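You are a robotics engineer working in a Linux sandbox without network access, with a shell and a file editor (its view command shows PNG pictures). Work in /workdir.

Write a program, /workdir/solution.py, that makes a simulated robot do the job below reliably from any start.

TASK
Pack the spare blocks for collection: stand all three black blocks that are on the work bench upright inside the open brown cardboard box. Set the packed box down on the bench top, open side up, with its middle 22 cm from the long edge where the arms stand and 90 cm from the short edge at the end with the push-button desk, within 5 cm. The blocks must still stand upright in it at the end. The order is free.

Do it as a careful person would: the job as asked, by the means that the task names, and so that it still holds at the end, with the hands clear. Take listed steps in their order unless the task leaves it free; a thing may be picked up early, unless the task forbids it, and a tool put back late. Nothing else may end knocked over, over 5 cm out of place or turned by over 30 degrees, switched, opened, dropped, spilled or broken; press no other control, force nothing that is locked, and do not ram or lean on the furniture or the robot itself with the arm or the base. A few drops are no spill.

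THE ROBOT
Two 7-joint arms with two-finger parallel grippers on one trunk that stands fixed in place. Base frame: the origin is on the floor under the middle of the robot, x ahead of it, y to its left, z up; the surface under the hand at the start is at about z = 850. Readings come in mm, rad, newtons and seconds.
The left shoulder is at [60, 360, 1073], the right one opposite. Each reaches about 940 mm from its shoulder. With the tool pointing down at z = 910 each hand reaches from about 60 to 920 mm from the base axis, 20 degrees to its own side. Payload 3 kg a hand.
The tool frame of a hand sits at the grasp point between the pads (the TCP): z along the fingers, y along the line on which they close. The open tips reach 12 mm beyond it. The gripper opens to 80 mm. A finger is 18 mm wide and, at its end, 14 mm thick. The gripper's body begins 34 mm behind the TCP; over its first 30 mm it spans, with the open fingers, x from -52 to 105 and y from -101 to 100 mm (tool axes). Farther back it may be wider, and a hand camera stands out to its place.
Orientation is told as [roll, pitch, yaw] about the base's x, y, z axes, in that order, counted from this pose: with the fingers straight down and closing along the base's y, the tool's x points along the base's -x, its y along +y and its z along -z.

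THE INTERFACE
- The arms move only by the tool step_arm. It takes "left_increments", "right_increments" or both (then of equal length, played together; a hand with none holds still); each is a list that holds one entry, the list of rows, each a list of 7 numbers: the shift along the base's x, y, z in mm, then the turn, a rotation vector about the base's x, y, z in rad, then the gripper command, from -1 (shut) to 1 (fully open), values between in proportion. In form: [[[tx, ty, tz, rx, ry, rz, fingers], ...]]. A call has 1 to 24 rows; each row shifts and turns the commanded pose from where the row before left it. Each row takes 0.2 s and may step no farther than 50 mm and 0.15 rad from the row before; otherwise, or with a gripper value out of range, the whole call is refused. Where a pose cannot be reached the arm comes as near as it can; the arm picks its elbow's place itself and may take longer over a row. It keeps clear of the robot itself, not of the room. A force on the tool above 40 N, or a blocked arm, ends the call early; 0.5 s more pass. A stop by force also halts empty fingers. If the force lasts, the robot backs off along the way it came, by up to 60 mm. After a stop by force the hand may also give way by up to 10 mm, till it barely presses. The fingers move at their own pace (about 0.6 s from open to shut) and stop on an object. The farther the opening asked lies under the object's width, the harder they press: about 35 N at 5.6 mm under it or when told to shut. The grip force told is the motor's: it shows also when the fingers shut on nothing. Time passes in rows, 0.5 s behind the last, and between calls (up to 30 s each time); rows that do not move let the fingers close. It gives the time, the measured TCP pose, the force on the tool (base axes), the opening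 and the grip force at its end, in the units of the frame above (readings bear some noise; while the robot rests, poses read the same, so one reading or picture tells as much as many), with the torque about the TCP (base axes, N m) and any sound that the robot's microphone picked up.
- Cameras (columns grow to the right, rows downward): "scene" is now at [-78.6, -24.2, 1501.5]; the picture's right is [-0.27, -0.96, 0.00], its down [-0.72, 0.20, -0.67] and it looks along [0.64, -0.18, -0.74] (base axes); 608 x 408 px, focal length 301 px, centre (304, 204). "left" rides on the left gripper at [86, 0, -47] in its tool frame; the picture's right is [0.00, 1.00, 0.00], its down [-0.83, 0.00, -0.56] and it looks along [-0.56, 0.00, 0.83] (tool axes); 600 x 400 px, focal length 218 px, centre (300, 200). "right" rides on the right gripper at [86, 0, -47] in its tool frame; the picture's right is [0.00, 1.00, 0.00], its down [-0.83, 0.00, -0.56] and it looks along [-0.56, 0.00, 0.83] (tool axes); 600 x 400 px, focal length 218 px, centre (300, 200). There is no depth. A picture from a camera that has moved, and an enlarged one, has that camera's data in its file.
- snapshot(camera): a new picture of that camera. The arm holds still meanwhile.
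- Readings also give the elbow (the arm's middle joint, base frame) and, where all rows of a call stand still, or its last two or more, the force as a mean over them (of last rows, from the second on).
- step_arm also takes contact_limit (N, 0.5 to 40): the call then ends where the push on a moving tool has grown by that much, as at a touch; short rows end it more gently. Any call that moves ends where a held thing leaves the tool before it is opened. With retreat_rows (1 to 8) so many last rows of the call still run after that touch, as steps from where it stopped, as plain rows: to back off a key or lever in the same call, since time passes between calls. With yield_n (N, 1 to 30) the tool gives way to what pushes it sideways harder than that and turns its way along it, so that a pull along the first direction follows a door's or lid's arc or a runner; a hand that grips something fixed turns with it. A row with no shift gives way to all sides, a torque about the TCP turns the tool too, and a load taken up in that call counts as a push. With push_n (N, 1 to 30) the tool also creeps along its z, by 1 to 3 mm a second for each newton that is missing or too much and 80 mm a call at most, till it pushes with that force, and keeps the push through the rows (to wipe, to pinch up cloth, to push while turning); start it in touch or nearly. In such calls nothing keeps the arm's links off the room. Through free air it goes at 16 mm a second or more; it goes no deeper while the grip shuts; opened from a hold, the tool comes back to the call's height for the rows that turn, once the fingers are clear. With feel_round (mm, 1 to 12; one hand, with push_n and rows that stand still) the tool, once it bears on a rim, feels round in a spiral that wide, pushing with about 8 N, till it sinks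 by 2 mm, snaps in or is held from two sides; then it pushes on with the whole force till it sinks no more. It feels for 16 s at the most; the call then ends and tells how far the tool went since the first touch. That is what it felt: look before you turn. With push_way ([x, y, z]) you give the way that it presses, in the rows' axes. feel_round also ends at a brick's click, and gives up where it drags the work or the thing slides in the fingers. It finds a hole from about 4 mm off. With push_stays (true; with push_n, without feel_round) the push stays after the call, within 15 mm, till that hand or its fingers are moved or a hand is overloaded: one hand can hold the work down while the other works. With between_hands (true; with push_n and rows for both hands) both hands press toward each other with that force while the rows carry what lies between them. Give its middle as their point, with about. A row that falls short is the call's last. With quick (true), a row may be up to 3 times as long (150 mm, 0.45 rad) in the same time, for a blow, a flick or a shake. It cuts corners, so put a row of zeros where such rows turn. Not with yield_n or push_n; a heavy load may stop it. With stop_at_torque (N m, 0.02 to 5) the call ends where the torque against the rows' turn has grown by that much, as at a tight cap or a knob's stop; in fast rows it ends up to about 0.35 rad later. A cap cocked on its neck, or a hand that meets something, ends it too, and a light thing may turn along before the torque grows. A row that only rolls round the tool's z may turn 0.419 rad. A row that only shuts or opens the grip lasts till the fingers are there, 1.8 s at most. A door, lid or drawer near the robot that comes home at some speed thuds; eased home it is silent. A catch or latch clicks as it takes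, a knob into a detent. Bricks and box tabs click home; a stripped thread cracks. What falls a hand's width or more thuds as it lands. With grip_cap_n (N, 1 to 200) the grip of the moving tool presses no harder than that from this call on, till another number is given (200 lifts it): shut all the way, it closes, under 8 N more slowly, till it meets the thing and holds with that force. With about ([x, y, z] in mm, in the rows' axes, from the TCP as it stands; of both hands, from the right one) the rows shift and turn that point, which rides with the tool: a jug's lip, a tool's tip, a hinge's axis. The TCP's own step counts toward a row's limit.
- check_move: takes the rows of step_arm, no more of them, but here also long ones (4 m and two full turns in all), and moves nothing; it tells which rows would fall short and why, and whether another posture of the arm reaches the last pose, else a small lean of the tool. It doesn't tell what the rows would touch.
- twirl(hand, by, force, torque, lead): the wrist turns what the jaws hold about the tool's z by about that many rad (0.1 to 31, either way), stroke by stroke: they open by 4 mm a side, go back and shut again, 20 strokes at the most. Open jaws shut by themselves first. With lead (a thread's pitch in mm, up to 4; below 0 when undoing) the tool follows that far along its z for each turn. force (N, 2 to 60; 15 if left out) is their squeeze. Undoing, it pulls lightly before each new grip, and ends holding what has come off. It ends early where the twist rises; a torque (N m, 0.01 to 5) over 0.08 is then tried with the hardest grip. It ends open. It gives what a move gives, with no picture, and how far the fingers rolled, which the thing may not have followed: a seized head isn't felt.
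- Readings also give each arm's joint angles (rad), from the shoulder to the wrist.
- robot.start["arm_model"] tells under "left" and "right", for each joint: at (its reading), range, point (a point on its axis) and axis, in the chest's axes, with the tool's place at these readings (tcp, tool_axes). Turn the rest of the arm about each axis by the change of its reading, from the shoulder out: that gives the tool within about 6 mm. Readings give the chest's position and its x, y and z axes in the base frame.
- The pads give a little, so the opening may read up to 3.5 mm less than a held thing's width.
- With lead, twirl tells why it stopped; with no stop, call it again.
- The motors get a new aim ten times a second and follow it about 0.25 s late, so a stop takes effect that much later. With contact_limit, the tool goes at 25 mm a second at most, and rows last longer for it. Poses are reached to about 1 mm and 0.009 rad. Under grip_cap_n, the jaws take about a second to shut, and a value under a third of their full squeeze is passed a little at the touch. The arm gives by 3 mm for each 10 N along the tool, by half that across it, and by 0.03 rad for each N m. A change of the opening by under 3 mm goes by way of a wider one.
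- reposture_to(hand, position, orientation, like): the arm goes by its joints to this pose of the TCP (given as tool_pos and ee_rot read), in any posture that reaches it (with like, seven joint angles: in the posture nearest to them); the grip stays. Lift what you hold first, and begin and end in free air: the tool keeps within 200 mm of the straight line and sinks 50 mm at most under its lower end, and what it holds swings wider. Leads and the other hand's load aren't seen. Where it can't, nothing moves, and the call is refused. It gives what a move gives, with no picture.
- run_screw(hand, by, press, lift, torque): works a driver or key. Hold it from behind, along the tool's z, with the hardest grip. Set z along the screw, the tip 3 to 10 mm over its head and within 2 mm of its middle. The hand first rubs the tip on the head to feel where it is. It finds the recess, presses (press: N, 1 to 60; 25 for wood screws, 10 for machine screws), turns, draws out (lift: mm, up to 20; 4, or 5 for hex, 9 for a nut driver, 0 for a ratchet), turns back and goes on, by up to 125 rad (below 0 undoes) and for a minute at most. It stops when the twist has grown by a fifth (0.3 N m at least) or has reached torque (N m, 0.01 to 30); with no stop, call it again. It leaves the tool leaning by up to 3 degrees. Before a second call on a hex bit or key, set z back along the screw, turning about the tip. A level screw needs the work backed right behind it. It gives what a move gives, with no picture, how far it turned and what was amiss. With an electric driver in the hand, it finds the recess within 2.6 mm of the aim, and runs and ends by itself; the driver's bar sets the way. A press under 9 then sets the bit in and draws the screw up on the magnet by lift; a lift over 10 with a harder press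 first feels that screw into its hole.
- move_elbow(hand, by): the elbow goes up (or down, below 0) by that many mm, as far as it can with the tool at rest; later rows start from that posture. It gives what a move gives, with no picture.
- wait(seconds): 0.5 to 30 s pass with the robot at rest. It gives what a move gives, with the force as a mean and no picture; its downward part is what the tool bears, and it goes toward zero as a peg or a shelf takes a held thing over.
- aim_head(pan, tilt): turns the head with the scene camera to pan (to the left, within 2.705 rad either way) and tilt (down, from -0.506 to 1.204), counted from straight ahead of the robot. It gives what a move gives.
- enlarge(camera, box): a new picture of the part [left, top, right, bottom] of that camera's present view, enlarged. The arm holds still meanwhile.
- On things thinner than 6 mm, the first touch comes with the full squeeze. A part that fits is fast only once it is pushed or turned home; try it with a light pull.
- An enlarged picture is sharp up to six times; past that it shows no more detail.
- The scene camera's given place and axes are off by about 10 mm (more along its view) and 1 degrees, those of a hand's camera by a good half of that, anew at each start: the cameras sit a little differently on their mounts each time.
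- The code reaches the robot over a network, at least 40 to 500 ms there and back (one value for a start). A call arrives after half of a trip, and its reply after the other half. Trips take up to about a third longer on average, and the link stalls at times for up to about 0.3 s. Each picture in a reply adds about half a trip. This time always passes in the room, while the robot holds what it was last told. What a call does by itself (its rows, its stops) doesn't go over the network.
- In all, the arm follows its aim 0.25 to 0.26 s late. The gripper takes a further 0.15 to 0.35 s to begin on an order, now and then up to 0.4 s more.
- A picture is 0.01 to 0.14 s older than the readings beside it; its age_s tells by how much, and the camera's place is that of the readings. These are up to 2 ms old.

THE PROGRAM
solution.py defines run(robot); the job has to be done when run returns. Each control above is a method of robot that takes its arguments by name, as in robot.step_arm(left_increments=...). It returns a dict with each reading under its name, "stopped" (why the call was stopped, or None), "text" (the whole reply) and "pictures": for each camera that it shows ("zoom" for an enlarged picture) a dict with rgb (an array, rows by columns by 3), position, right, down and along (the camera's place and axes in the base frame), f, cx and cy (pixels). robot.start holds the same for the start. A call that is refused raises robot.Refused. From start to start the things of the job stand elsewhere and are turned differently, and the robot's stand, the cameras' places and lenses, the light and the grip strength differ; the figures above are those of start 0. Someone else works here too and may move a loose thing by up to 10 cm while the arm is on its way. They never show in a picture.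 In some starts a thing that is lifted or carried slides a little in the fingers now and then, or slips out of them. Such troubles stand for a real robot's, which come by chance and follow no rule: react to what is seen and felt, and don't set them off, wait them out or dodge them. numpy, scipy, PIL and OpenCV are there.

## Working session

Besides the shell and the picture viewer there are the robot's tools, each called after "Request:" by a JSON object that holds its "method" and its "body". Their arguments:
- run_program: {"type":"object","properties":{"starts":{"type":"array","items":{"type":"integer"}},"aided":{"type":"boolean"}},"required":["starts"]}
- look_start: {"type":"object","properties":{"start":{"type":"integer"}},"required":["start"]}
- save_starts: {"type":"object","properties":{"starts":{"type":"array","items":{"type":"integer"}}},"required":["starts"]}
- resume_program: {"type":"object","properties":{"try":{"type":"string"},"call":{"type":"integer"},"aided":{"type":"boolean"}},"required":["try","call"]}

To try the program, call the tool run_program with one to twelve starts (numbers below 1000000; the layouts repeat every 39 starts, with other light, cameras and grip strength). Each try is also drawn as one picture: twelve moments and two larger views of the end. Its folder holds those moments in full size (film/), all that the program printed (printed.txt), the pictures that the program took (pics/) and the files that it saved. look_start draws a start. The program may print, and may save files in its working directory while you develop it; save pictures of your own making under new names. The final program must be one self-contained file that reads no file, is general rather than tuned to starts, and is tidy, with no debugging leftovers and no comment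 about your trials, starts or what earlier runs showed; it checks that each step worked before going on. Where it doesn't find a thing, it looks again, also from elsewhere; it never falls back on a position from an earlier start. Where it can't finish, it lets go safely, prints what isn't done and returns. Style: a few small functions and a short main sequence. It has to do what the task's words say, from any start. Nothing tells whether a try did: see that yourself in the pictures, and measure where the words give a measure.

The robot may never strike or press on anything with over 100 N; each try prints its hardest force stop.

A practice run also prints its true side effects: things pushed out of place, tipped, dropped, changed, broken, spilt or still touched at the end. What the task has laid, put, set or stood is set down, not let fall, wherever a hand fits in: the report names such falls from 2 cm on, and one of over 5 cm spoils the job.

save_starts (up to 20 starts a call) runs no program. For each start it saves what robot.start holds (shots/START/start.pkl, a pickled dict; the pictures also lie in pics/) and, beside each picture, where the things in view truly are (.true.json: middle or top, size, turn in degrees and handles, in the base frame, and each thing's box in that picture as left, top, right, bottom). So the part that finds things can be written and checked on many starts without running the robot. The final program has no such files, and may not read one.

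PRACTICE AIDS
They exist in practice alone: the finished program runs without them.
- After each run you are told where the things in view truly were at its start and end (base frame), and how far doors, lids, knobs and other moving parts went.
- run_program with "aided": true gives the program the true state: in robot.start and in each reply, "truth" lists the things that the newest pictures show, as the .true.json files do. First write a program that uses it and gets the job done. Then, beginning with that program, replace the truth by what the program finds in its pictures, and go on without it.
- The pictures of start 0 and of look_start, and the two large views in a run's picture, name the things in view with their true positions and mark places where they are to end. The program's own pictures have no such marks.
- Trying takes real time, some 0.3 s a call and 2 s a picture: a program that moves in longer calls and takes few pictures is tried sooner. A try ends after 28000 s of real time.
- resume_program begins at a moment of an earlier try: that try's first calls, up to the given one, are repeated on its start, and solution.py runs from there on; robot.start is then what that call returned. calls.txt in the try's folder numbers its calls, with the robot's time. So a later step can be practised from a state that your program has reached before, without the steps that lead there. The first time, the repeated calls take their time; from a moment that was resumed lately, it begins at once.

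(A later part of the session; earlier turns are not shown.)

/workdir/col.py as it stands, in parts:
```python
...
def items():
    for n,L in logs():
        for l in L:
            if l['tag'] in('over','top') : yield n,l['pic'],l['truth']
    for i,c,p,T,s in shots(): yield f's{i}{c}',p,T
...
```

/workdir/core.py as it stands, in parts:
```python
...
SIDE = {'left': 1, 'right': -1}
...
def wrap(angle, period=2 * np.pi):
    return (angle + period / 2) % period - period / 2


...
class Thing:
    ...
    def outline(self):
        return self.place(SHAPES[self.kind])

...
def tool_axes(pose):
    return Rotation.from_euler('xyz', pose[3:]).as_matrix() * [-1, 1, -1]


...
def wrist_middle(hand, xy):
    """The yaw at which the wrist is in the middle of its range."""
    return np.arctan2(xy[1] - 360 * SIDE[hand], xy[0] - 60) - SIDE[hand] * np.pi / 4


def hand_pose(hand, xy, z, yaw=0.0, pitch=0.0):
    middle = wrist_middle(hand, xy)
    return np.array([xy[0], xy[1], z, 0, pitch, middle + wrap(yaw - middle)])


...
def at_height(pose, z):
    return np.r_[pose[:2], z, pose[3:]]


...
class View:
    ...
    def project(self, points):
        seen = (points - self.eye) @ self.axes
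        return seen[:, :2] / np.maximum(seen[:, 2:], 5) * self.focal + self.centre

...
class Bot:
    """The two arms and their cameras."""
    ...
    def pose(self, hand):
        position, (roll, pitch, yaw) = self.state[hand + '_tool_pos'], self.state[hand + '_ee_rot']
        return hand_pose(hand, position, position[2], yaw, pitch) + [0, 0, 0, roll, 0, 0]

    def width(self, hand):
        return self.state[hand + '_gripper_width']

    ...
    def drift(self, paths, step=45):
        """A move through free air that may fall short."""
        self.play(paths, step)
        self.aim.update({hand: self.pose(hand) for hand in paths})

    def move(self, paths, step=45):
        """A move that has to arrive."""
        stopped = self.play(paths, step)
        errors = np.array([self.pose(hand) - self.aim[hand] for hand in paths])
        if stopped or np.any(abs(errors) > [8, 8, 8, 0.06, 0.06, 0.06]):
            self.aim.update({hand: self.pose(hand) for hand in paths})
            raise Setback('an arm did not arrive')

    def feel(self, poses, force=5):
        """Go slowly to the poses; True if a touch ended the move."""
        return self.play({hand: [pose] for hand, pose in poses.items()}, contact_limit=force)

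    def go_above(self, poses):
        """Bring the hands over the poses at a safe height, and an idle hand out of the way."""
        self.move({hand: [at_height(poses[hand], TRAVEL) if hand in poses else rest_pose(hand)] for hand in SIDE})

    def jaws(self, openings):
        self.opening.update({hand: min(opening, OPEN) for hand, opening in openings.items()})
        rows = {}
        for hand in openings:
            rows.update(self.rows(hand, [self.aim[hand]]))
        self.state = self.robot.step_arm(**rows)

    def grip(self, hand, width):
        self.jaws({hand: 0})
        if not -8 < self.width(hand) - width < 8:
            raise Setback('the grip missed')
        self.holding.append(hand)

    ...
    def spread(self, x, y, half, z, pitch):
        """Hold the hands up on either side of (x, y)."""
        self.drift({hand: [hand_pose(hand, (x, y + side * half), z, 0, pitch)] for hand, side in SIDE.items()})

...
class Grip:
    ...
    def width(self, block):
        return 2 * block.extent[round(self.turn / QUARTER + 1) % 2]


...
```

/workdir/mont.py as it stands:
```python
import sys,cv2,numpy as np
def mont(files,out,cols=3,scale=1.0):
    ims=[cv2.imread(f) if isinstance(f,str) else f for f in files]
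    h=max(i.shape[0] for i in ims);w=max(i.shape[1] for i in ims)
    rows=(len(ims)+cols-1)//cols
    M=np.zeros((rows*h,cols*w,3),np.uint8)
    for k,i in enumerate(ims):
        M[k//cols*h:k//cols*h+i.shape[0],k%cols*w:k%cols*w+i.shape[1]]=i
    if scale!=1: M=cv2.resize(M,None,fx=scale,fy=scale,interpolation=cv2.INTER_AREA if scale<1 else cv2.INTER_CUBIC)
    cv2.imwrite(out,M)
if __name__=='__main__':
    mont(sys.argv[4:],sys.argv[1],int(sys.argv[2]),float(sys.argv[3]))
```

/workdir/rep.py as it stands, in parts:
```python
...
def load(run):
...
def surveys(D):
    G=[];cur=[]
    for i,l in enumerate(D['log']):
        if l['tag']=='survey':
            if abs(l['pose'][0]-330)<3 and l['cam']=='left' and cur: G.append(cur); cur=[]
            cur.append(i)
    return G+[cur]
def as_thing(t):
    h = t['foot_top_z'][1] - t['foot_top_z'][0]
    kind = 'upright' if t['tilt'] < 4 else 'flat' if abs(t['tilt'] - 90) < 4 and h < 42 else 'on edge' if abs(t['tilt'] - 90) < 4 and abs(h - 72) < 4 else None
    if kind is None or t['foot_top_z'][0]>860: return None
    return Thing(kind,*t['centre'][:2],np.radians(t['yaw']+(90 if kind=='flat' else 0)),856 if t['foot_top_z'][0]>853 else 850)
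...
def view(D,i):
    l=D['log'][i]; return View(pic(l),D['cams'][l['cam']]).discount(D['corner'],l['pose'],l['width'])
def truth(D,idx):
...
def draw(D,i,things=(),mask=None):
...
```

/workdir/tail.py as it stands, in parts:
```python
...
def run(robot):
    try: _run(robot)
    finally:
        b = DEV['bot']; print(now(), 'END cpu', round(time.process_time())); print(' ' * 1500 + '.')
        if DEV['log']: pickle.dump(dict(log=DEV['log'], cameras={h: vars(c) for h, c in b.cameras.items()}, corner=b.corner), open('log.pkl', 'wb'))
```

```bash
cd /workdir; sed -i "s/print(' ' \* 1500 + '.')/print(' ' * 3000 + '.')/" tail.py; cat > lg.sh <<'E'
#!/bin/bash
for r in "$@"; do echo == $r; grep -v '^ *\.$' runs/$r/printed.txt | sed -e 's/stopped in row \([0-9]*\) (\([a-z]*\) hand): /r\1 /; s/; the commanded.*//; s/array//g; s/  */ /g; s/cpu [0-9.]*$//' | awk '/SURVEY/ && !/WRONG/ {sub(/\|.*/,"")} {print}' | cut -c1-${W:-230}; done
E
chmod +x lg.sh; ./lg.sh 015_start1 015_start3 015_start4
```

```text
== 015_start1
10s #8 CAL [([0.07, 0.03, -0.37], ([ 0.7, 5.4, -1.8])), ([-0.02, -0.44, -0.26], ([ -5.8, 3.3, -11.7]))] [ 244. -998.] goal error [4. 2.]
27s #13 SURVEY <box 732 -57 59> [<upright 454 -158 -3>, <upright 283 -3 141>, <upright 380 75 -3>] 
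27s #13 MOVE <upright 454 -158 -3> [right a0 h74 t0 p0.00] -> <upright 454 -408 0> lift 20
64s #20 SURVEY <box 732 -56 58> [<flat 451 -423 270>, <upright 282 -3 143>, <upright 379 75 -7>] 
64s #20 MOVE <upright 282 -3 143> [left a0 h74 t180 p0.00] -> <upright 424 222 180> lift 125
104s #27 SURVEY <box 732 -57 59> [<flat 452 -423 271>, <upright 424 221 -0>, <upright 379 76 173>] 
104s #27 MOVE <upright 379 76 173> [left a0 h74 t180 p0.00] -> <upright 454 372 180> lift 125
144s #34 SURVEY <box 732 -57 58> [<upright 423 222 2>, <flat 452 -423 270>, <upright 455 371 186>] 
144s #34 BOX <box 732 -57 58> <box 580 -98 90> True
179s #40 SURVEY <box 579 -91 90> [<flat 453 -422 270>, <upright 424 222 -1>, <upright 458 374 4>] 
179s #40 MOVE <flat 453 -422 270> [right a0 h22 t180 p0.00] -> <flat 454 -498 -60> lift 20
219s #47 SURVEY <box 578 -91 90> [<flat 448 -484 302>, <upright 424 222 -1>, <upright 458 375 4>] 
219s #47 MOVE <flat 448 -484 302> [right a27 h25 t0 p0.79] -> <upright 448 -484 392> lift 40
262s #54 SURVEY <box 578 -91 90> [<upright 447 -486 38>, <upright 423 222 -3>, <upright 458 374 4>] 
262s #54 MOVE <upright 447 -486 38> [right a0 h74 t0 p0.00] -> <upright 623 -126 0 in> lift 190
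305s #62 SURVEY <box 579 -91 90> [<upright 423 222 -3>, <upright 458 374 5>, <upright 643 -127 180 in>] | box [ 0.6 -0.1] 0.1; [1. 1.1] 5; [-2.7 1. ] -3; WRONG upright [634.0, -126.0, 904.0] yaw 180.0 tilt 0 z [856.0, 952.0] 
305s #62 MOVE <upright 423 222 -3> [right a0 h74 t180 p0.00] -> <upright 535 -91 0 in> lift 190
355s #70 SURVEY <box 578 -91 90> [<upright 459 374 2>, <upright 639 -126 180 in>, <upright 532 -92 0 in>] 
355s #70 MOVE <upright 459 374 2> [left a0 h74 t0 p0.00] -> <upright 622 -55 0 in> lift 190
400s #78 SURVEY <box 579 -91 90> [<upright 641 -125 182 in>, <upright 533 -92 180 in>, <upright 627 -58 1 in>] 
400s #78 BOX <box 579 -91 90> <box 464 -98 90> False
434s #85 SURVEY <box 466 -99 90> [<upright 525 -134 180 in>, <upright 511 -67 7 in>, <upright 420 -101 -0 in>] 
Done.
434s #85 END 
== 015_start3
10s #8 CAL [([-0.35, 0.3, -0.3], ([ 4.6, -4.9, 3. ])), ([-0.02, 0.46, -0.65], ([1.8, 3.8, 1.9]))] [ 296. -946.] goal error [6. 4.]
28s #13 SURVEY <box 795 7 77> [<upright 557 -40 -4>, <upright 326 247 104>, <upright 400 41 38>] 
28s #13 MOVE <upright 557 -40 -4> [right a0 h74 t0 p0.00] -> <upright 506 -356 0> lift 20
67s #20 SURVEY <box 796 7 77> [<upright 326 247 104>, <upright 501 -356 178>, <upright 399 42 39>] 
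67s #20 MOVE <upright 326 247 104> [left a0 h74 t180 p0.00] -> <upright 476 304 180> lift 20
108s #27 SURVEY <box 796 7 77> [<upright 472 305 0>, <upright 500 -356 -1>, <upright 399 41 40>] 
108s #27 MOVE <upright 399 41 40> [left a0 h74 t180 p0.00] -> <upright 506 454 180> lift 125
154s #34 SURVEY <box 796 7 77> [<upright 472 306 1>, <upright 500 -355 -1>, <upright 506 459 6>] 
154s #34 BOX <box 796 7 77> <box 580 -46 90> True
192s #40 SURVEY <box 583 -46 90> [<upright 504 -355 1>, <upright 475 305 2>, <upright 505 459 3>] 
192s #40 MOVE <upright 504 -355 1> [right a0 h74 t0 p0.00] -> <upright 627 -82 0 in> lift 190
237s #48 SURVEY <box 583 -46 90> [<upright 475 305 2>, <upright 506 459 2>, <upright 630 -83 181 in>] 
237s #48 MOVE <upright 475 305 2> [left a0 h74 t0 p0.00] -> <upright 627 -10 0 in> lift 190
282s #56 SURVEY <box 583 -46 90> [<upright 504 459 4>, <upright 632 -81 178 in>, <upright 631 -7 1 in>] 
282s #56 MOVE <upright 504 459 4> [left a0 h74 t0 p0.00] -> <upright 539 -47 180 in> lift 190
Looking again: the load slipped.
308s #58 at [(([ 524.8, 167.6, 1119.6, -0. , 0. , -1.8]), 0.0)] r21 the held thing left the tool
323s #63 SURVEY <box 582 -46 90> [<upright 630 -81 178 in>, <flat 486 211 227>, <upright 630 -7 4 in>] 
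323s #63 MOVE <flat 486 211 227> [left a22 h22 t180 p0.00] -> <flat 506 364 60> lift 20
370s #70 SURVEY <box 583 -46 90> [<flat 506 366 61>, <upright 630 -82 1 in>, <upright 629 -7 2 in>] 
370s #70 MOVE <flat 506 366 61> [left a27 h25 t0 p0.79] -> <upright 506 366 151> lift 40
Looking again: the load slipped.
395s #72 at [(([511.9, 376.6, 932.2, -0. , 0.3, 1.1]), 0.1)] r7 the held thing left the tool
411s #77 SURVEY <box 583 -46 90> [<upright 630 -82 179 in>, <flat 505 366 60>, <upright 629 -7 2 in>] 
411s #77 MOVE <flat 505 366 60> [left a27 h25 t0 p0.79] -> <upright 505 366 150> lift 40
Looking again: the load slipped.
437s #79 at [(([502. , 362.8, 962.3, -0. , -0.7, 1. ]), 0.0)] r15 the held thing left the tool
452s #84 SURVEY <box 583 -46 90> [<flat 508 371 60>, <upright 629 -81 0 in>, <upright 628 -8 182 in>] 
452s #84 MOVE <flat 508 371 60> [left a27 h25 t0 p0.79] -> <upright 508 371 150> lift 40
Looking again: the load slipped.
476s #86 at [(([511.3, 378.6, 943.6, 0. , -0. , 1. ]), 0.2)] r10 the held thing left the tool
492s #91 SURVEY <box 583 -46 90> [<upright 630 -81 180 in>, <upright 630 -7 4 in>, <flat 505 358 163>] | box [ 0.9 -0.3] 0.4; [4.2 0.9] 3; WRONG flat [503.0, 366.0, 868.0] yaw 155.0 tilt 90 z [850.0, 886.0]; [4.3 2.6] 0 
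492s #91 MOVE <flat 505 358 163> [left a0 h22 t180 p0.00] -> <flat 506 364 60> lift 20
Looking again: the hand met something.
511s #93 at [(([501.4, 355.5, 898.2, 0. , 0. , -0.4]), 80.1)] r2 the force on the tool changed by as much as was asked; the c
532s #100 SURVEY <box 583 -46 90> [<upright 630 -81 -1 in>, <upright 628 -7 183 in>, <flat 504 364 354>] 
532s #100 MOVE <flat 504 364 354> [left a27 h25 t0 p0.79] -> <upright 504 364 444> lift 40
Looking again: the hand met something.
551s #102 at [(([530.5, 363.9, 894.8, 0. , 0.8, -0.1]), 80.1)] r2 the force on the tool changed by as much as was asked; the c
565s #107 SURVEY <box 583 -46 90> [<upright 630 -81 -1 in>, <flat 502 364 66>, <upright 630 -7 3 in>] 
565s #107 DRAG <flat 502 364 66> left 0 [502. 363.8 899. 0. 0. -0.8] [ 0. 50.]
603s #112 SURVEY <box 583 -46 90> [<upright 629 -82 178 in>, <flat 504 416 66>, <upright 629 -7 2 in>] 
603s #112 MOVE <flat 504 416 66> [left a27 h25 t0 p0.79] -> <upright 504 416 156> lift 40
Looking again: the load slipped.
629s #114 at [(([501.4, 409.1, 966.6, -0. , -0.8, 1.2]), 0.5)] r15 the held thing left the tool
646s #119 SURVEY <box 583 -46 90> [<upright 498 406 157>, <upright 630 -82 181 in>, <upright 628 -7 4 in>] 
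646s #119 MOVE <upright 498 406 157> [left a0 h74 t180 p0.00] -> <upright 539 -47 0 in> lift 190
684s #122 at [(([ 538.6, -42.1, 1081. , 0. , 0. , -3.1]), 79.9)] 
Not done: practice limit.
684s #122 END 
== 015_start4
10s #8 CAL [([-0.09, -0.71, -0.68], ([ 4.9, -6.3, 11. ])), ([0.22, 0.03, 0.75], ([ 0.8, -1.8, 5.3]))] [ 292. -948.] goal error [2. 2.]
27s #13 SURVEY <box 694 -56 116> [<upright 461 -354 175>, <upright 429 -203 151>, <upright 350 9 33>] 
27s #13 MOVE <upright 429 -203 151> [right a0 h74 t180 p0.00] -> <upright 502 -508 180> lift 125
67s #20 SURVEY <box 694 -55 116> [<upright 462 -354 175>, <upright 497 -509 -3>, <upright 350 10 35>] 
67s #20 MOVE <upright 350 10 35> [left a0 h74 t180 p0.00] -> <upright 502 272 0> lift 20
110s #27 SURVEY <box 694 -55 117> [<upright 462 -354 174>, <upright 503 272 2>, <upright 498 -509 177>] 
110s #27 BOX <box 694 -55 117> <box 580 -48 90> True
148s #33 SURVEY <box 583 -48 90> [<upright 465 -355 175>, <upright 500 -509 179>, <upright 507 271 0>] 
148s #33 MOVE <upright 465 -355 175> [right a0 h74 t180 p0.00] -> <upright 627 -84 180 in> lift 190
Looking again: the load slipped.
169s #35 at [(([ 494.3, -304.5, 1113.8, 0. , 0. , -0. ]), 0.0)] r9 the held thing left the tool
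183s #40 SURVEY <box 583 -48 90> [<upright 499 -509 -1>, <upright 507 271 -1>, <on edge 554 -339 45>] 
183s #40 MOVE <on edge 554 -339 45> [right a0 h50 t0 p0.00] -> <on edge 442 -778 -60> lift 125
Looking again: the load slipped.
208s #42 at [(([ 443. , -777.7, 1026.8, 0. , 0. , -1. ]), 0.4)] r19 the held thing left the tool
223s #47 SURVEY <box 583 -48 90> [<upright 506 271 -1>, <upright 499 -509 178>, <on edge 458 -708 314>] 
223s #47 MOVE <on edge 458 -708 314> [right a0 h50 t0 p0.00] -> <on edge 442 -778 -60> lift 20
262s #54 SURVEY <box 583 -48 90> [<upright 500 -509 -1>, <upright 506 271 -0>, <on edge 441 -780 295>] 
262s #54 MOVE <on edge 441 -780 295> [right a0 h50 t0 p0.00] -> <on edge 442 -778 -60> lift 20
303s #61 SURVEY <box 583 -48 90> [<upright 500 -509 180>, <upright 506 271 -1>, <on edge 440 -781 294>] 
303s #61 MOVE <on edge 440 -781 294> [right a0 h50 t0 p0.00] -> <on edge 442 -778 -60> lift 20
344s #68 SURVEY <box 583 -48 90> [<upright 506 271 1>, <upright 499 -509 179>, <on edge 440 -780 295>] 
344s #68 MOVE <on edge 440 -780 295> [right a0 h50 t0 p0.00] -> <on edge 442 -778 -60> lift 20
384s #75 SURVEY <box 583 -48 90> [<upright 507 271 0>, <upright 500 -509 178>, <on edge 438 -779 293>] 
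384s #75 MOVE <on edge 438 -779 293> [right a0 h50 t0 p0.00] -> <on edge 442 -778 -60> lift 20
425s #82 SURVEY <box 584 -48 90> [<upright 499 -509 180>, <upright 507 271 0>, <on edge 440 -776 296>] 
425s #82 MOVE <on edge 440 -776 296> [right a0 h50 t0 p0.00] -> <on edge 442 -778 -60> lift 20
465s #89 SURVEY <box 583 -49 90> [<upright 507 271 -0>, <upright 500 -509 179>, <on edge 441 -780 294>] 
465s #89 MOVE <on edge 441 -780 294> [right a0 h50 t0 p0.00] -> <on edge 442 -778 -60> lift 20
504s #96 SURVEY <box 583 -48 90> [<upright 507 271 0>, <upright 500 -509 179>, <on edge 439 -780 294>] 
504s #96 MOVE <on edge 439 -780 294> [right a0 h50 t0 p0.00] -> <on edge 442 -778 -60> lift 20
544s #103 SURVEY <box 583 -48 90> [<upright 506 271 0>, <upright 500 -509 181>, <on edge 442 -778 294>] 
544s #103 MOVE <on edge 442 -778 294> [right a0 h50 t0 p0.00] -> <on edge 442 -778 -60> lift 20
583s #110 SURVEY <box 583 -48 90> [<upright 506 271 -1>, <upright 500 -509 181>, <on edge 440 -776 295>] 
583s #110 MOVE <on edge 440 -776 295> [right a0 h50 t0 p0.00] -> <on edge 442 -778 -60> lift 20
622s #117 SURVEY <box 583 -48 90> [<upright 507 271 0>, <upright 499 -509 179>, <on edge 439 -781 293>] 
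622s #117 MOVE <on edge 439 -781 293> [right a27 h56 t0 p0.79] -> <upright 439 -781 293> lift 125
657s #119 at [(([ 431.6, -761.4, 1079.3, 0. , -0.8, -1.2]), 80.3)] 
Not done: practice limit.
657s #119 END 
```

```bash
cd /workdir; for r in 013_start0 013_start2 013_start5; do echo == $r; grep -c "MOVE" runs/$r/printed.txt; grep -c slipped runs/$r/printed.txt; grep -B1 -A1 "slipped" runs/$r/printed.txt | cut -c1-130; grep -A1 "p0.79" runs/$r/printed.txt | cut -c1-130; done; head -30 runs/015_start3/calls.txt | cut -c1-200
```

```text
== 013_start0
25
2
260s #55   MOVE <upright 501 359 -1> [left a0 h74 t180 p0.00] -> <upright 535 -39 -1 in> lift 190
Looking again: the load slipped.
286s #57   at [(array([ 499.9,  325.9, 1112.6,   -0. ,    0. ,   -3.2]), 0.1)] stopped in row 8 (left hand): the held thing left t
--
720s #130   MOVE <upright 591 -118 9 in> [left a0 h74 t180 p0.00] -> <upright 615 -163 83 in> lift 125
Looking again: the load slipped.
743s #132   at [(array([ 585.1, -126. , 1057.6,   -0. ,    0. ,   -2.9]), 0.1)] stopped in row 7 (left hand): the held thing left 
2508s #434   MOVE <flat 493 -665 298> [right a27 h25 t0 p0.79] -> <upright 493 -665 388> lift 40
2542s #436   at [(array([ 490.2, -658.5, 1079.8,   -0. ,   -0.8,   -1.1]), 80.2)] 
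== 013_start2
26
0
== 013_start5
44
0
1 2.9 s step_arm
2 3.1 s snapshot
3 3.4 s snapshot
4 5.5 s step_arm
5 5.7 s snapshot
6 6.0 s snapshot
7 7.8 s step_arm
8 8.0 s snapshot
9 8.3 s snapshot
10 10.1 s step_arm
11 10.3 s snapshot
12 10.6 s snapshot
13 22.0 s step_arm
14 22.1 s snapshot
15 22.4 s snapshot
16 25.5 s step_arm
17 25.7 s snapshot
18 26.0 s snapshot
19 28.1 s step_arm
20 28.2 s snapshot
21 32.0 s check_move
22 36.0 s step_arm
23 37.3 s step_arm
24 37.4 s snapshot
25 41.3 s step_arm
26 41.5 s snapshot
27 42.9 s step_arm
28 45.9 s step_arm
29 47.4 s step_arm
30 50.4 s step_arm
```

```bash
cd /workdir; sed -n 20,40p runs/015_start1/calls.txt | tr '\n' ';'; cat > solution.py <<'E'
import numpy as np
def run(robot):
    s=robot.start
    print({k:v for k,v in s.items() if k.startswith('right') and 'joint' not in k}, s.get('stopped'))
    for cam in ('right','scene'):
        r=robot.snapshot(camera=cam)
    print([(t['centre'],t['yaw'],t['tilt']) for t in r['truth'] if t['name']=='black block'])
E
```

```text
20 27.1 s snapshot;21 31.4 s check_move;22 34.7 s step_arm;23 35.9 s step_arm;24 36.0 s snapshot;25 39.8 s step_arm;26 39.9 s snapshot;27 41.2 s step_arm;28 44.2 s step_arm;29 45.8 s step_arm;30 48.2 s step_arm;31 49.2 s step_arm;32 50.8 s step_arm;33 52.4 s step_arm;34 54.0 s step_arm;35 55.2 s step_arm;36 57.6 s step_arm;37 57.7 s snapshot;38 58.0 s snapshot;39 61.2 s step_arm;40 61.3 s snapshot;
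```

Request:
{"method": "resume_program", "body": {"try": "015_start1", "call": 30, "aided": true}}

```text
start 1: the program ran to its end; ended at 48 s after 2 calls; force stops 0; side effects: block is still touched; picture: runs/016_start1/film.png
truly, at the start (base frame, mm): black block middle [379.0, 75.0, 898.0], turned 0.0 degrees; ship carton top [729.0, -56.0, 856.0], turned 59.0 degrees; black block middle [282.0, -3.0, 898.0], turned -37.0 degrees; black block middle [456.0, -157.0, 898.0], turned 177.0 degrees; open cardboard box middle [732.0, -56.0, 930.0], turned 59.0 degrees; work bench top [660.0, 100.0, 850.0], turned -90.0 degrees; plug gauge middle [619.0, 335.0, 856.0], turned -78.0 degrees; pivot bush middle [672.0, -435.0, 864.0], turned -131.0 degrees; pivot bush middle [602.0, -442.0, 863.0], turned -90.0 degrees; parts bin middle [660.0, -470.0, 885.0], turned -90.0 degrees; pivot bush middle [628.0, -458.0, 863.0], turned -50.0 degrees; pivot bush middle [598.0, -472.0, 863.0], turned -70.0 degrees; pivot bush middle [674.0, -490.0, 864.0], turned 34.0 degrees; pivot bush middle [627.0, -503.0, 864.0], turned -76.0 degrees; cap screw middle [797.0, -453.0, 859.0], turned 8.0 degrees; cap screw middle [821.0, -458.0, 859.0], turned 20.0 degrees
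truly, at the end (base frame, mm): black block middle [379.0, 75.0, 898.0], turned 0.0 degrees; black block middle [282.0, -3.0, 898.0], turned -37.0 degrees; black block middle [456.0, -397.0, 901.0], turned -180.0 degrees; open cardboard box middle [732.0, -56.0, 930.0], turned 59.0 degrees; work bench top [660.0, 100.0, 850.0], turned -90.0 degrees; pivot bush middle [628.0, -458.0, 863.0], turned -50.0 degrees; parts bin middle [660.0, -470.0, 885.0], turned -90.0 degrees; pivot bush middle [672.0, -435.0, 864.0], turned -131.0 degrees; pivot bush middle [674.0, -490.0, 864.0], turned 34.0 degrees; parts bin middle [860.0, -470.0, 885.0], turned -90.0 degrees; line direction switch middle [850.0, -625.0, 947.0], turned to -40.0 degrees (shut -40.0, open 40.0)
truly, parts that move: line start button slides from 0 (shut) to 4 (open) mm: -0 at the start, -0 to -0 on the way, -0 at the end; stop button slides from 0 (shut) to 4 (open) mm: -0 at the start, -0 to -0 on the way, -0 at the end; reset button slides from 0 (shut) to 4 (open) mm: -0 at the start, -0 to -0 on the way, -0 at the end; emergency stop button slides from 0 (shut) to 7 (open) mm: 0 at the start, 0 to 0 on the way, 0 at the end; far belt button slides from 0 (shut) to 4 (open) mm: -0 at the start, -0 to -0 on the way, -0 at the end; near belt button slides from 0 (shut) to 4 (open) mm: -0 at the start, -0 to -0 on the way, -0 at the end; line direction switch turns from -40 (shut) to 40 (open) degrees: -40 at the start, -40 to -40 on the way, -40 at the end
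{'right_tool_pos': [456.3, -408.4, 945.1], 'right_ee_rot': [0.005, -0.003, -0.002], 'right_force': [1.1, 1.6, 4.0], 'right_ft_torque': [0.17, 0.08, -0.05], 'right_gripper_width': 38.2, 'right_finger_force': 21.6, 'right_elbow': [69.7, -353.6, 1398.9]} None
[([379.0, 75.0, 898.0], 0.0, 0), ([282.0, -3.0, 898.0], -37.0, 0), ([456.0, -397.0, 901.0], -180.0, 20)]
```

Request:
{"method": "resume_program", "body": {"try": "015_start1", "call": 31, "aided": true}}

```text
start 1: the program ran to its end; ended at 49 s after 2 calls; force stops 0; side effects: block is still touched; picture: runs/017_start1/film.png
truly, at the start (base frame, mm): black block middle [379.0, 75.0, 898.0], turned 0.0 degrees; ship carton top [729.0, -56.0, 856.0], turned 59.0 degrees; black block middle [282.0, -3.0, 898.0], turned -37.0 degrees; black block middle [456.0, -157.0, 898.0], turned 177.0 degrees; open cardboard box middle [732.0, -56.0, 930.0], turned 59.0 degrees; work bench top [660.0, 100.0, 850.0], turned -90.0 degrees; plug gauge middle [619.0, 335.0, 856.0], turned -78.0 degrees; pivot bush middle [672.0, -435.0, 864.0], turned -131.0 degrees; pivot bush middle [602.0, -442.0, 863.0], turned -90.0 degrees; parts bin middle [660.0, -470.0, 885.0], turned -90.0 degrees; pivot bush middle [628.0, -458.0, 863.0], turned -50.0 degrees; pivot bush middle [598.0, -472.0, 863.0], turned -70.0 degrees; pivot bush middle [674.0, -490.0, 864.0], turned 34.0 degrees; pivot bush middle [627.0, -503.0, 864.0], turned -76.0 degrees; cap screw middle [797.0, -453.0, 859.0], turned 8.0 degrees; cap screw middle [821.0, -458.0, 859.0], turned 20.0 degrees
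truly, at the end (base frame, mm): black block middle [379.0, 75.0, 898.0], turned 0.0 degrees; black block middle [282.0, -3.0, 898.0], turned -37.0 degrees; black block middle [456.0, -397.0, 901.0], turned -180.0 degrees; open cardboard box middle [732.0, -56.0, 930.0], turned 59.0 degrees; work bench top [660.0, 100.0, 850.0], turned -90.0 degrees; pivot bush middle [628.0, -458.0, 863.0], turned -50.0 degrees; parts bin middle [660.0, -470.0, 885.0], turned -90.0 degrees; pivot bush middle [672.0, -435.0, 864.0], turned -131.0 degrees; pivot bush middle [674.0, -490.0, 864.0], turned 34.0 degrees; parts bin middle [860.0, -470.0, 885.0], turned -90.0 degrees; line direction switch middle [850.0, -625.0, 947.0], turned to -40.0 degrees (shut -40.0, open 40.0)
truly, parts that move: stop button slides from 0 (shut) to 4 (open) mm: -0 at the start, -0 to -0 on the way, -0 at the end; line direction switch turns from -40 (shut) to 40 (open) degrees: -40 at the start, -40 to -40 on the way, -40 at the end
{'right_tool_pos': [456.1, -409.0, 945.5], 'right_ee_rot': [0.002, -0.003, -0.002], 'right_force': [-0.3, -0.7, 1.1], 'right_ft_torque': [-0.08, 0.01, 0.0], 'right_gripper_width': 38.0, 'right_finger_force': 21.6, 'right_elbow': [68.7, -353.6, 1398.9]} stopped in row 1 (right hand): the force on the tool changed by as much as was asked; the commanded pose now lies on the row's line, as far along as the tool got
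[([379.0, 75.0, 898.0], 0.0, 0), ([282.0, -3.0, 898.0], -37.0, 0), ([456.0, -397.0, 901.0], -180.0, 19)]
```

```bash
cd /workdir; cat > exp_slide.py <<'E'


# ================================================================ experiment
np.set_printoptions(suppress=True, precision=1, linewidth=200)
import pickle
def run(robot):
    bot = Bot(robot); LOG=[]
    def blocks(hand):
        r = robot.snapshot(camera=hand); p=r['pictures'][hand]
        LOG.append(dict(cam=hand, pic=dict(p, rgb=cv2.imencode('.png', p['rgb'])[1]), truth=r['truth'], pose=bot.pose(hand), width=bot.width(hand), t=bot.state['time_s'], tag='x'))
        return [t for t in r['truth'] if t['name'] == 'black block']
    bot.spread(330, 0, 240, 1250, 0)
    T = {tuple(t['centre']): t for h in SIDE for t in blocks(h)}
    T = list(T.values())
    n = 0
    for t in T:
      hand = 'left' if t['centre'][1] > 0 else 'right'
      bot.go_above({hand: hand_pose(hand, t['centre'], 1080)})
      while t['tilt'] < 3 and n < 36:
        n += 1
        depth = 29
        yaw = np.radians(t['yaw']); yaw = wrist_middle(hand, t['centre']) + wrap(yaw - wrist_middle(hand, t['centre']), np.pi)
        p = hand_pose(hand, t['centre'], 946 - depth, yaw)
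        bot.drift({hand: [at_height(p, 990)]}); bot.drift({hand: [p]}, step=20)
        try:
            bot.grip(hand, 36); out = f"{bot.state['time_s']:.0f}s F{bot.state[hand + '_finger_force']} w{bot.width(hand)}"
            for k, path in enumerate(([at_height(p, p[2] + 50)], [p + [0, 0, 50, 0, 0, 0.8], p + [0, 0, 50, 0, 0, 0]])):
                bot.move({hand: path}, step=40)
                t = min(blocks(hand), key=lambda u: np.linalg.norm(np.subtract(u['centre'], p[:3])))
                out += f" | {(t['centre'] - bot.pose(hand)[:3]) @ tool_axes(bot.pose(hand)) - [0, 0, 48 - depth]} tilt {t['tilt']} w{bot.width(hand)} fz {bot.state[hand + '_force'][2]}"
            bot.feel({hand: at_height(p, p[2] - 8)}, force=4); out += f" | touch {bot.pose(hand)[2] - p[2]:.1f}"
        except Setback as e:
            out += f' SLIP {e} {bot.pose(hand) - p} ' + (bot.state['stopped'] or '')[:20]
        bot.holding = []; bot.jaws({hand: 60}); bot.drift({hand: [at_height(bot.aim[hand], 1000)]}); bot.jaws({hand: 80})
        t = min(blocks(hand), key=lambda u: np.linalg.norm(np.subtract(u['centre'], p[:3])))
        print(out, '| then', np.array(t['centre'])[:2] - p[:2], t['tilt'])
      bot.drift({hand: [at_height(bot.aim[hand], 1100)]})
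    pickle.dump(dict(log=LOG), open('log.pkl', 'wb'))
    print(' ' * 3000 + '.')
E
cat core.py exp_slide.py > solution.py
```

```text
(no output)
```

Request:
{"method": "run_program", "body": {"starts": [3,1], "aided": true}}

```text
start 3: the program ran to its end; ended at 614 s after 421 calls; force stops 0; side effects: none; picture: runs/018_start3/film.png
truly, at the start (base frame, mm): black block middle [328.0, 245.0, 898.0], turned -72.0 degrees; black block middle [399.0, 40.0, 898.0], turned -145.0 degrees; black block middle [554.0, -41.0, 898.0], turned -4.0 degrees; open cardboard box middle [791.0, 4.0, 930.0], turned -103.0 degrees; work bench top [710.0, 150.0, 850.0], turned -90.0 degrees; plug gauge middle [626.0, 495.0, 856.0], turned -78.0 degrees; pivot bush middle [652.0, -392.0, 863.0], turned -90.0 degrees; pivot bush middle [648.0, -422.0, 863.0], turned -70.0 degrees; pivot bush middle [678.0, -408.0, 863.0], turned -50.0 degrees; parts scale tare button middle [644.0, 585.0, 869.0], slid to -0.0 (shut 0.0, open 2.0); parts bin middle [710.0, -420.0, 885.0], turned -90.0 degrees; pivot bush middle [677.0, -453.0, 864.0], turned -76.0 degrees; pivot bush middle [724.0, -440.0, 864.0], turned 34.0 degrees; parts scale middle [730.0, 640.0, 859.0], turned -90.0 degrees
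truly, at the end (base frame, mm): black block middle [331.0, 236.0, 898.0], turned -88.0 degrees; black block middle [399.0, 40.0, 898.0], turned -145.0 degrees; black block middle [554.0, -41.0, 898.0], turned -4.0 degrees; open cardboard box middle [791.0, 4.0, 930.0], turned -103.0 degrees; work bench top [710.0, 150.0, 850.0], turned -90.0 degrees
truly, parts that move: parts scale tare button slides from 0 (shut) to 2 (open) mm: -0 at the start, -0 to -0 on the way, -0 at the end
                                                                                                                                                                                                                                                                                                                                                                                                                                                                                                                                                                                                                                                                                                                                                                                                                                                                                                                                                                                                                                                                                                                                                                                                                                                                                                                                                                                                                                                                                                                                                                                                                                                                                                                                                                                                                                                                                                                                                                                   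                                                                                                                                                                                                                                                                                                                                                                                                                                                                                                                                                                                                               .

start 1: the program ran to its end; ended at 600 s after 424 calls; force stops 0; side effects: none; picture: runs/018_start1/film.png
truly, at the start (base frame, mm): black block middle [379.0, 75.0, 898.0], turned 0.0 degrees; ship carton top [729.0, -56.0, 856.0], turned 59.0 degrees; black block middle [282.0, -3.0, 898.0], turned -37.0 degrees; black block middle [456.0, -157.0, 898.0], turned 177.0 degrees; open cardboard box middle [732.0, -56.0, 930.0], turned 59.0 degrees; work bench top [660.0, 100.0, 850.0], turned -90.0 degrees; plug gauge middle [619.0, 335.0, 856.0], turned -78.0 degrees; pivot bush middle [672.0, -435.0, 864.0], turned -131.0 degrees; pivot bush middle [602.0, -442.0, 863.0], turned -90.0 degrees; parts bin middle [660.0, -470.0, 885.0], turned -90.0 degrees; pivot bush middle [628.0, -458.0, 863.0], turned -50.0 degrees; pivot bush middle [598.0, -472.0, 863.0], turned -70.0 degrees; pivot bush middle [674.0, -490.0, 864.0], turned 34.0 degrees; pivot bush middle [627.0, -503.0, 864.0], turned -76.0 degrees; cap screw middle [797.0, -453.0, 859.0], turned 8.0 degrees; cap screw middle [821.0, -458.0, 859.0], turned 20.0 degrees
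truly, at the end (base frame, mm): black block middle [402.0, 64.0, 898.0], turned 29.0 degrees; black block middle [282.0, -3.0, 898.0], turned -37.0 degrees; black block middle [456.0, -157.0, 898.0], turned 177.0 degrees; open cardboard box middle [732.0, -56.0, 930.0], turned 59.0 degrees; work bench top [660.0, 100.0, 850.0], turned -90.0 degrees; pivot bush middle [602.0, -442.0, 863.0], turned -90.0 degrees; pivot bush middle [598.0, -472.0, 863.0], turned -70.0 degrees; pivot bush middle [628.0, -458.0, 863.0], turned -50.0 degrees; parts bin middle [660.0, -470.0, 885.0], turned -90.0 degrees
                                                                                                                                                                                                                                                                                                                                                                                                                                                                                                                                                                                                                                                                                                                                                                                                                                                                                                                                                                                                                                                                                                                                                                                                                                                                                                                                                                                                                                                                                                                                                                                                                                                                                                                                                                                                                                                              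                                                                                                                                                                                                                                                                                                                                                                                                                                                                                                                                                                                                                                                                                                                                    .
```

```bash
cd /workdir; ./lg.sh 018_start3 018_start1
```

```text
== 018_start3
12s F31.0 w35.9 | [ 0.6 -0.4 1.2] tilt 0 w35.9 fz -3.0 | [ 0.3 -0.3 0.4] tilt 0 w35.9 fz -2.8 | touch 0.9 | then [-2. 0.] 0
29s F31.0 w35.8 | [-0.4 -0. 1.5] tilt 0 w35.8 fz -2.8 | [-1. 0.2 1.8] tilt 1 w35.8 fz -2.8 | touch 2.0 | then [0. 0.] 0
48s F30.7 w36.1 | [0.1 0.1 0.4] tilt 0 w36.1 fz -4.0 | [ 0.5 -0.1 0.9] tilt 0 w36.1 fz -2.8 | touch 0.4 | then [0. 0.] 0
65s F30.9 w36.0 | [-0.5 0.3 0.6] tilt 0 w36.0 fz -3.3 | [-1.5 0.3 0.4] tilt 0 w36.0 fz -3.1 | touch 0.7 | then [ 1. -2.] 0
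82s F30.4 w35.8 | [0.3 0.2 0.9] tilt 0 w35.8 fz -3.8 | [ 0.9 -0.2 0.3] tilt 0 w35.8 fz -3.1 | touch 0.5 | then [1. 0.] 0
99s F31.3 w36.1 SLIP the load slipped [ 1. 0.9 51.5 0. 0. -0. ] | then [1. 0.] 0
110s F31.3 w36.0 | [1. 0. 0.5] tilt 0 w36.0 fz -3.3 | [ 0.6 -0.1 0.4] tilt 0 w36.1 fz -4.2 | touch 0.7 | then [-1. 2.] 0
127s F31.3 w35.9 | [-0.3 0.4 -0. ] tilt 1 w35.9 fz -3.5 | [-1. -0.5 1.1] tilt 1 w35.9 fz -2.5 | touch 0.8 | then [-2. -2.] 0
144s F31.0 w36.3 | [ 1.1 -0.2 0.1] tilt 1 w36.3 fz -3.4 | [1.2 0.2 0.6] tilt 1 w36.3 fz -3.1 | touch 0.6 | then [0. 1.] 0
162s F31.4 w35.6 | [ 0.8 -0.5 1. ] tilt 1 w35.6 fz -3.9 | [0.1 0. 1.4] tilt 1 w35.6 fz -2.5 | touch 1.5 | then [-1. 2.] 0
179s F31.0 w35.7 | [ 0.4 0.3 -1.5] tilt 0 w35.7 fz -3.1 | [ 0.7 0.1 -1.2] tilt 0 w35.7 fz -2.7 | touch -0.7 | then [0. 2.] 0
197s F30.9 w35.8 | [ 0.3 -0.2 -0.7] tilt 1 w35.8 fz -3.8 | [ 0.3 0.2 -0.6] tilt 1 w35.8 fz -4.0 | touch -0.4 | then [1. 1.] 0
215s F31.2 w36.0 | [-0.6 0.2 -0.2] tilt 0 w36.0 fz -2.8 | [0.2 0.2 1.3] tilt 0 w36.0 fz -3.4 | touch 0.5 | then [1. 0.] 0
232s F31.0 w35.8 | [0.2 0.4 2.4] tilt 1 w35.8 fz -3.8 | [0.2 0.4 2.6] tilt 1 w35.8 fz -3.9 | touch 2.4 | then [1. 0.] 0
250s F30.8 w35.9 | [-0.7 -0.2 1.2] tilt 0 w35.9 fz -3.6 | [-1.3 -0.3 1.4] tilt 0 w35.9 fz -2.2 | touch 1.6 | then [ 1. -4.] 0
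268s F30.6 w35.9 | [-0.8 -0.1 0.3] tilt 0 w35.9 fz -3.4 | [-1.3 -0.4 0.1] tilt 0 w35.9 fz -3.7 | touch 0.4 | then [ 0. -3.] 0
285s F30.9 w36.0 | [ 0.3 0.2 -0.2] tilt 1 w36.0 fz -2.4 | [-0. 0.1 0.3] tilt 1 w36.0 fz -3.4 | touch 0.0 | then [0. 2.] 0
302s F31.1 w36.0 | [-1.2 0.2 1.1] tilt 1 w36.0 fz -3.8 | [-0.2 -0.8 1.6] tilt 1 w36.0 fz -3.7 | touch 1.7 | then [0. 0.] 0
320s F30.7 w35.7 SLIP the load slipped [ 0.6 -1.5 50. 0. -0. -0. ] | then [-5. 16.] 0
330s F31.3 w35.9 | [ 0.8 0.4 -0.7] tilt 0 w35.9 fz -3.4 | [ 0.3 -0.2 -1.1] tilt 0 w35.9 fz -3.0 | touch -1.1 | then [-1. 1.] 0
347s F30.8 w35.8 | [-0.2 0.3 -0. ] tilt 1 w35.8 fz -3.1 | [-0.2 -0. -0.1] tilt 1 w35.8 fz -3.9 | touch 0.0 | then [ 0. -1.] 0
365s F30.8 w36.2 | [ 0.5 0.1 -0.8] tilt 0 w36.2 fz -2.4 | [-0.1 0.3 0.3] tilt 0 w36.2 fz -3.8 | touch -0.2 | then [ 0. -1.] 0
382s F31.1 w36.1 | [-2.1 0.4 0.6] tilt 0 w36.1 fz -2.7 | [-1.6 -0.1 0.6] tilt 0 w36.1 fz -2.8 | touch 0.8 | then [ 1. -3.] 0
400s F31.3 w35.7 | [-0.1 0.4 -0.2] tilt 0 w35.7 fz -3.1 | [-0.3 -0.1 -0.5] tilt 0 w35.7 fz -2.0 | touch 0.1 | then [-1. -2.] 0
418s F31.3 w35.8 | [0.9 0.4 0.7] tilt 1 w35.8 fz -2.8 | [1.6 0.2 0.4] tilt 0 w35.8 fz -3.6 | touch 0.5 | then [1. 0.] 0
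435s F30.6 w35.9 | [-1.1 -0.3 -0.3] tilt 0 w35.9 fz -3.6 | [-1.2 -0. -0.9] tilt 0 w35.9 fz -3.4 | touch -0.6 | then [ 1. -2.] 0
452s F31.1 w36.1 SLIP the load slipped [ 1.1 0.8 50.2 -0. 0. -0. ] | then [ 1. -3.] 0
463s F31.1 w35.9 | [ 0.8 -0.3 -0.6] tilt 0 w35.9 fz -3.0 | [ 0.4 -0. -0.3] tilt 0 w35.9 fz -3.0 | touch -0.4 | then [2. 1.] 0
481s F31.0 w35.8 | [-3.1 -0.2 0.9] tilt 0 w35.8 fz -3.4 | [-2.5 0.4 0.5] tilt 0 w35.8 fz -3.1 | touch 1.0 | then [ 1. -3.] 0
498s F30.4 w36.0 | [-1.5 0.3 -0.9] tilt 1 w36.0 fz -4.3 | [-1.5 -0.3 -0.3] tilt 1 w36.0 fz -3.8 | touch -0.6 | then [ 1. -2.] 0
515s F30.6 w36.2 | [-2.4 0.4 2.4] tilt 0 w36.2 fz -3.0 | [-2.2 0.2 2.1] tilt 0 w36.2 fz -3.6 | touch 2.2 | then [-1. -3.] 0
533s F31.3 w36.2 | [ 0.8 0.1 -0.4] tilt 1 w36.2 fz -3.9 | [0.6 0.7 0.4] tilt 0 w36.2 fz -3.1 | touch 0.0 | then [3. 1.] 0
550s F31.6 w36.0 SLIP the load slipped [-0.5 0.2 50.2 0. 0. -0. ] | then [-2. -4.] 0
561s F30.8 w36.1 | [-0.9 0. 0. ] tilt 1 w36.1 fz -3.6 | [-0.7 -0. 0.1] tilt 1 w36.1 fz -2.5 | touch 0.4 | then [ 1. -1.] 0
578s F31.4 w35.8 SLIP the load slipped [ 0.3 -0.5 48.4 -0. -0. -0. ] | then [ 1. -1.] 0
589s F30.6 w36.0 | [ 0.7 -0.5 0.2] tilt 0 w36.0 fz -3.3 | [ 0.3 -0.5 -0.1] tilt 0 w36.0 fz -3.5 | touch 0.0 | then [-1. -1.] 0
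== 018_start1
11s F20.3 w36.0 | [-0.5 -0.4 -0.5] tilt 0 w35.9 fz -4.1 | [ 0.2 -0.1 -0.6] tilt 0 w35.9 fz -3.4 | touch -0.1 | then [1. 1.] 0
28s F20.4 w35.9 | [ 0.5 -0.6 -2. ] tilt 0 w35.9 fz -2.3 | [-0.1 -0.4 -2.5] tilt 1 w35.9 fz -3.9 | touch -2.0 | then [ 0. -1.] 0
46s F21.0 w36.1 | [-1.4 0.4 -0.4] tilt 0 w36.1 fz -4.1 | [-0.9 0.1 -0.5] tilt 0 w36.1 fz -3.2 | touch 0.0 | then [4. 0.] 0
62s F20.7 w35.7 | [-0.7 0. -2.3] tilt 0 w35.7 fz -3.1 | [-0.2 0.8 -2.5] tilt 0 w35.7 fz -2.7 | touch -2.9 | then [ 0. -1.] 0
79s F20.8 w36.1 SLIP the load slipped [ 0.8 -0.4 50.2 0. 0. 0. ] | then [ 1. -2.] 0
90s F21.1 w36.0 SLIP the load slipped [-0.6 -0.2 49.8 0. 0. -0. ] | then [0. 7.] 0
99s F20.5 w35.9 | [ 0.7 -0.1 0.2] tilt 1 w36.0 fz -3.4 | [ 0.4 -0.5 0. ] tilt 1 w35.9 fz -2.7 | touch 0.7 | then [-1. -1.] 0
116s F20.9 w36.0 | [-1.4 0.8 0.3] tilt 0 w36.0 fz -3.1 | [-1.3 0.4 1. ] tilt 0 w36.0 fz -2.3 | touch 0.6 | then [3. 1.] 0
133s F21.0 w36.1 | [-1.3 -0.4 -1.2] tilt 0 w36.1 fz -3.7 | [-0.6 0.1 -1.1] tilt 0 w36.1 fz -4.3 | touch -0.7 | then [ 1. -1.] 0
150s F21.3 w35.9 | [-2.3 -0.3 1.2] tilt 0 w35.9 fz -3.5 | [-2.1 0.4 1. ] tilt 0 w35.9 fz -2.5 | touch 0.6 | then [2. 1.] 0
167s F21.2 w36.0 | [-0.5 0.2 -1.3] tilt 0 w36.0 fz -2.7 | [-0.4 -0.4 -1.3] tilt 0 w36.0 fz -4.9 | touch -0.8 | then [ 2. -1.] 0
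184s F20.9 w35.9 | [0.6 0.1 0.3] tilt 0 w35.9 fz -3.6 | [0.2 0.3 0.3] tilt 0 w35.9 fz -3.3 | touch 0.3 | then [1. 1.] 0
200s F21.2 w36.1 | [1.9 0.4 1.3] tilt 0 w36.1 fz -3.2 SLIP the load slipped [-0.2 -0.4 49.4 0. -0. 0.6] stopped in row 10 (l | then [-3. -1.] 0
219s F20.9 w36.0 | [0.8 0.1 0.2] tilt 0 w35.9 fz -4.3 | [ 0.4 -0.4 0.2] tilt 0 w35.9 fz -3.3 | touch 0.2 | then [1. 1.] 0
236s F21.5 w35.9 | [ 0.3 -0.2 -0.8] tilt 0 w35.9 fz -3.9 | [-0.3 0.3 -0.9] tilt 0 w35.9 fz -3.0 | touch -0.8 | then [-1. -1.] 0
252s F21.3 w36.0 | [-1. 0. 1.3] tilt 0 w36.0 fz -3.5 | [-0.8 0.6 1.2] tilt 0 w36.0 fz -3.5 | touch 1.1 | then [-1. -1.] 0
269s F20.6 w35.7 | [-0.2 -0.2 -0.9] tilt 0 w35.7 fz -3.3 | [-0.3 0.3 -0.7] tilt 0 w35.7 fz -3.1 | touch -0.2 | then [ 0. -1.] 0
286s F20.7 w36.0 | [-0.7 0. -0.4] tilt 0 w36.0 fz -3.3 | [-0.5 -0. -0.9] tilt 0 w36.0 fz -3.0 | touch -0.4 | then [-1. -3.] 0
303s F20.7 w35.9 | [-0.4 0.3 -0.1] tilt 0 w35.9 fz -3.3 | [-0.8 -0. 0. ] tilt 0 w35.9 fz -3.0 | touch 0.0 | then [0. 0.] 0
320s F21.3 w35.9 | [-0.4 -0.3 -0.7] tilt 0 w35.9 fz -3.4 | [ 0.5 -0.3 -0.9] tilt 0 w35.9 fz -3.7 | touch -0.3 | then [0. 0.] 0
338s F20.6 w36.0 | [ 1.6 -0.5 -0.5] tilt 0 w36.0 fz -3.3 | [ 2. 0. -0.3] tilt 1 w36.0 fz -2.9 | touch -0.5 | then [3. 1.] 0
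354s F21.0 w35.8 | [ 0.3 -0. 0.7] tilt 1 w35.8 fz -4.1 | [0.2 0.2 0.1] tilt 0 w35.8 fz -3.8 | touch 0.0 | then [-1. -1.] 0
371s F20.7 w36.0 | [ 0.6 0.2 -1. ] tilt 0 w36.0 fz -2.8 | [ 0.5 0.2 -0.9] tilt 0 w36.0 fz -3.1 | touch -1.3 | then [1. 0.] 0
388s F21.5 w36.1 | [ 0.6 -0.1 0.6] tilt 0 w35.8 fz -3.3 | [ 0.4 -0.6 0.8] tilt 0 w35.8 fz -2.8 | touch 0.7 | then [ 1. -2.] 0
405s F21.0 w35.9 SLIP the load slipped [-0.4 -0.3 49. -0. 0. -0. ] | then [ 3. -8.] 0
415s F21.1 w35.8 | [ 0.9 0.7 -0.3] tilt 0 w35.8 fz -3.6 | [ 0.8 0. -0.4] tilt 0 w35.8 fz -3.2 | touch -0.3 | then [1. 1.] 0
432s F21.0 w36.1 SLIP the load slipped [-0.3 0.7 50.4 -0. 0. 0. ] | then [3. 3.] 0
442s F21.2 w35.9 | [-0.8 0.3 -0.1] tilt 1 w35.9 fz -3.5 | [-0.3 -0.1 -0.7] tilt 0 w35.9 fz -3.8 | touch -0.1 | then [-1. 0.] 0
458s F21.1 w35.6 | [-1.1 0.3 0.8] tilt 0 w35.6 fz -3.5 | [-0.5 0.3 0.4] tilt 1 w35.6 fz -3.0 | touch 0.4 | then [ 0. -1.] 0
475s F20.9 w35.9 | [-1.4 -0.1 0.1] tilt 0 w35.9 fz -3.7 | [-1. 0.3 -0.1] tilt 0 w35.9 fz -4.0 | touch 0.3 | then [-1. -2.] 0
492s F20.6 w36.2 | [0.4 0. 0.9] tilt 0 w36.2 fz -2.6 | [0.9 1. 1.1] tilt 0 w36.2 fz -3.3 | touch 1.0 | then [2. 2.] 0
508s F20.6 w36.0 | [-0.7 -0.4 -0.2] tilt 0 w36.0 fz -3.2 | [-1. -0. -0.4] tilt 0 w36.0 fz -3.4 | touch -0.3 | then [-1. 0.] 0
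525s F21.0 w36.0 | [0.3 0. 0.7] tilt 0 w36.0 fz -3.5 | [0.3 0.4 0.5] tilt 0 w36.0 fz -3.3 | touch 0.4 | then [2. 0.] 0
542s F20.9 w35.8 | [0.2 0.3 0.2] tilt 0 w35.8 fz -3.5 | [ 0.5 0.3 -0. ] tilt 0 w35.8 fz -3.5 | touch 0.6 | then [1. 0.] 0
559s F21.1 w36.0 | [-1. 0.4 0.8] tilt 0 w36.0 fz -2.5 | [-0.5 0.7 0.4] tilt 0 w36.0 fz -3.7 | touch 0.7 | then [ 1. -1.] 0
577s F21.3 w35.8 | [-0.1 0.3 -0.1] tilt 1 w35.8 fz -3.3 | [-0.5 0.2 -0.8] tilt 1 w35.8 fz -3.7 | touch -0.1 | then [ 0. -1.] 0
```

```bash
cd /workdir; cat > t.py <<'E'
from rep import *
D=load('015_start3')
out=[]
for g in surveys(D):
    if g[0] in (86,93,72):
        print(g); box,T=truth(D,g); print([t for t in T if t['tilt']>50]); B=[as_thing(t) for t in T if t['tilt']>50]
        for i in g+[g[-1]+1,g[-1]+2]:
            v=view(D,i); c=v.project(B[0].outline()).mean(0).astype(int)
            if not(0<c[0]<600 and 0<c[1]<400): continue
            for m in (None,'dark'):
                im=cv2.copyMakeBorder(draw(D,i,B,m),100,100,100,100,0)[c[1]+20:c[1]+180,c[0]+20:c[0]+180]
                out.append(cv2.resize(im,None,fx=1.5,fy=1.5))
mont(out,'v/a.png',8)
E
python t.py
```

```text
[72, 73, 74, 75, 76]
[{'name': 'black block', 'centre': [505.0, 366.0, 868.0], 'size': [72.0, 36.0, 96.0], 'yaw': 150.0, 'tilt': 90, 'foot_top_z': [850.0, 886.0]}]
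[86, 87, 88, 89, 90]
[{'name': 'black block', 'centre': [503.0, 366.0, 868.0], 'size': [72.0, 36.0, 96.0], 'yaw': 155.0, 'tilt': 90, 'foot_top_z': [850.0, 886.0]}]
[93, 94, 95, 96, 97, 98, 99]
[{'name': 'black block', 'centre': [503.0, 366.0, 868.0], 'size': [72.0, 36.0, 96.0], 'yaw': 155.0, 'tilt': 90, 'foot_top_z': [850.0, 886.0]}]
```

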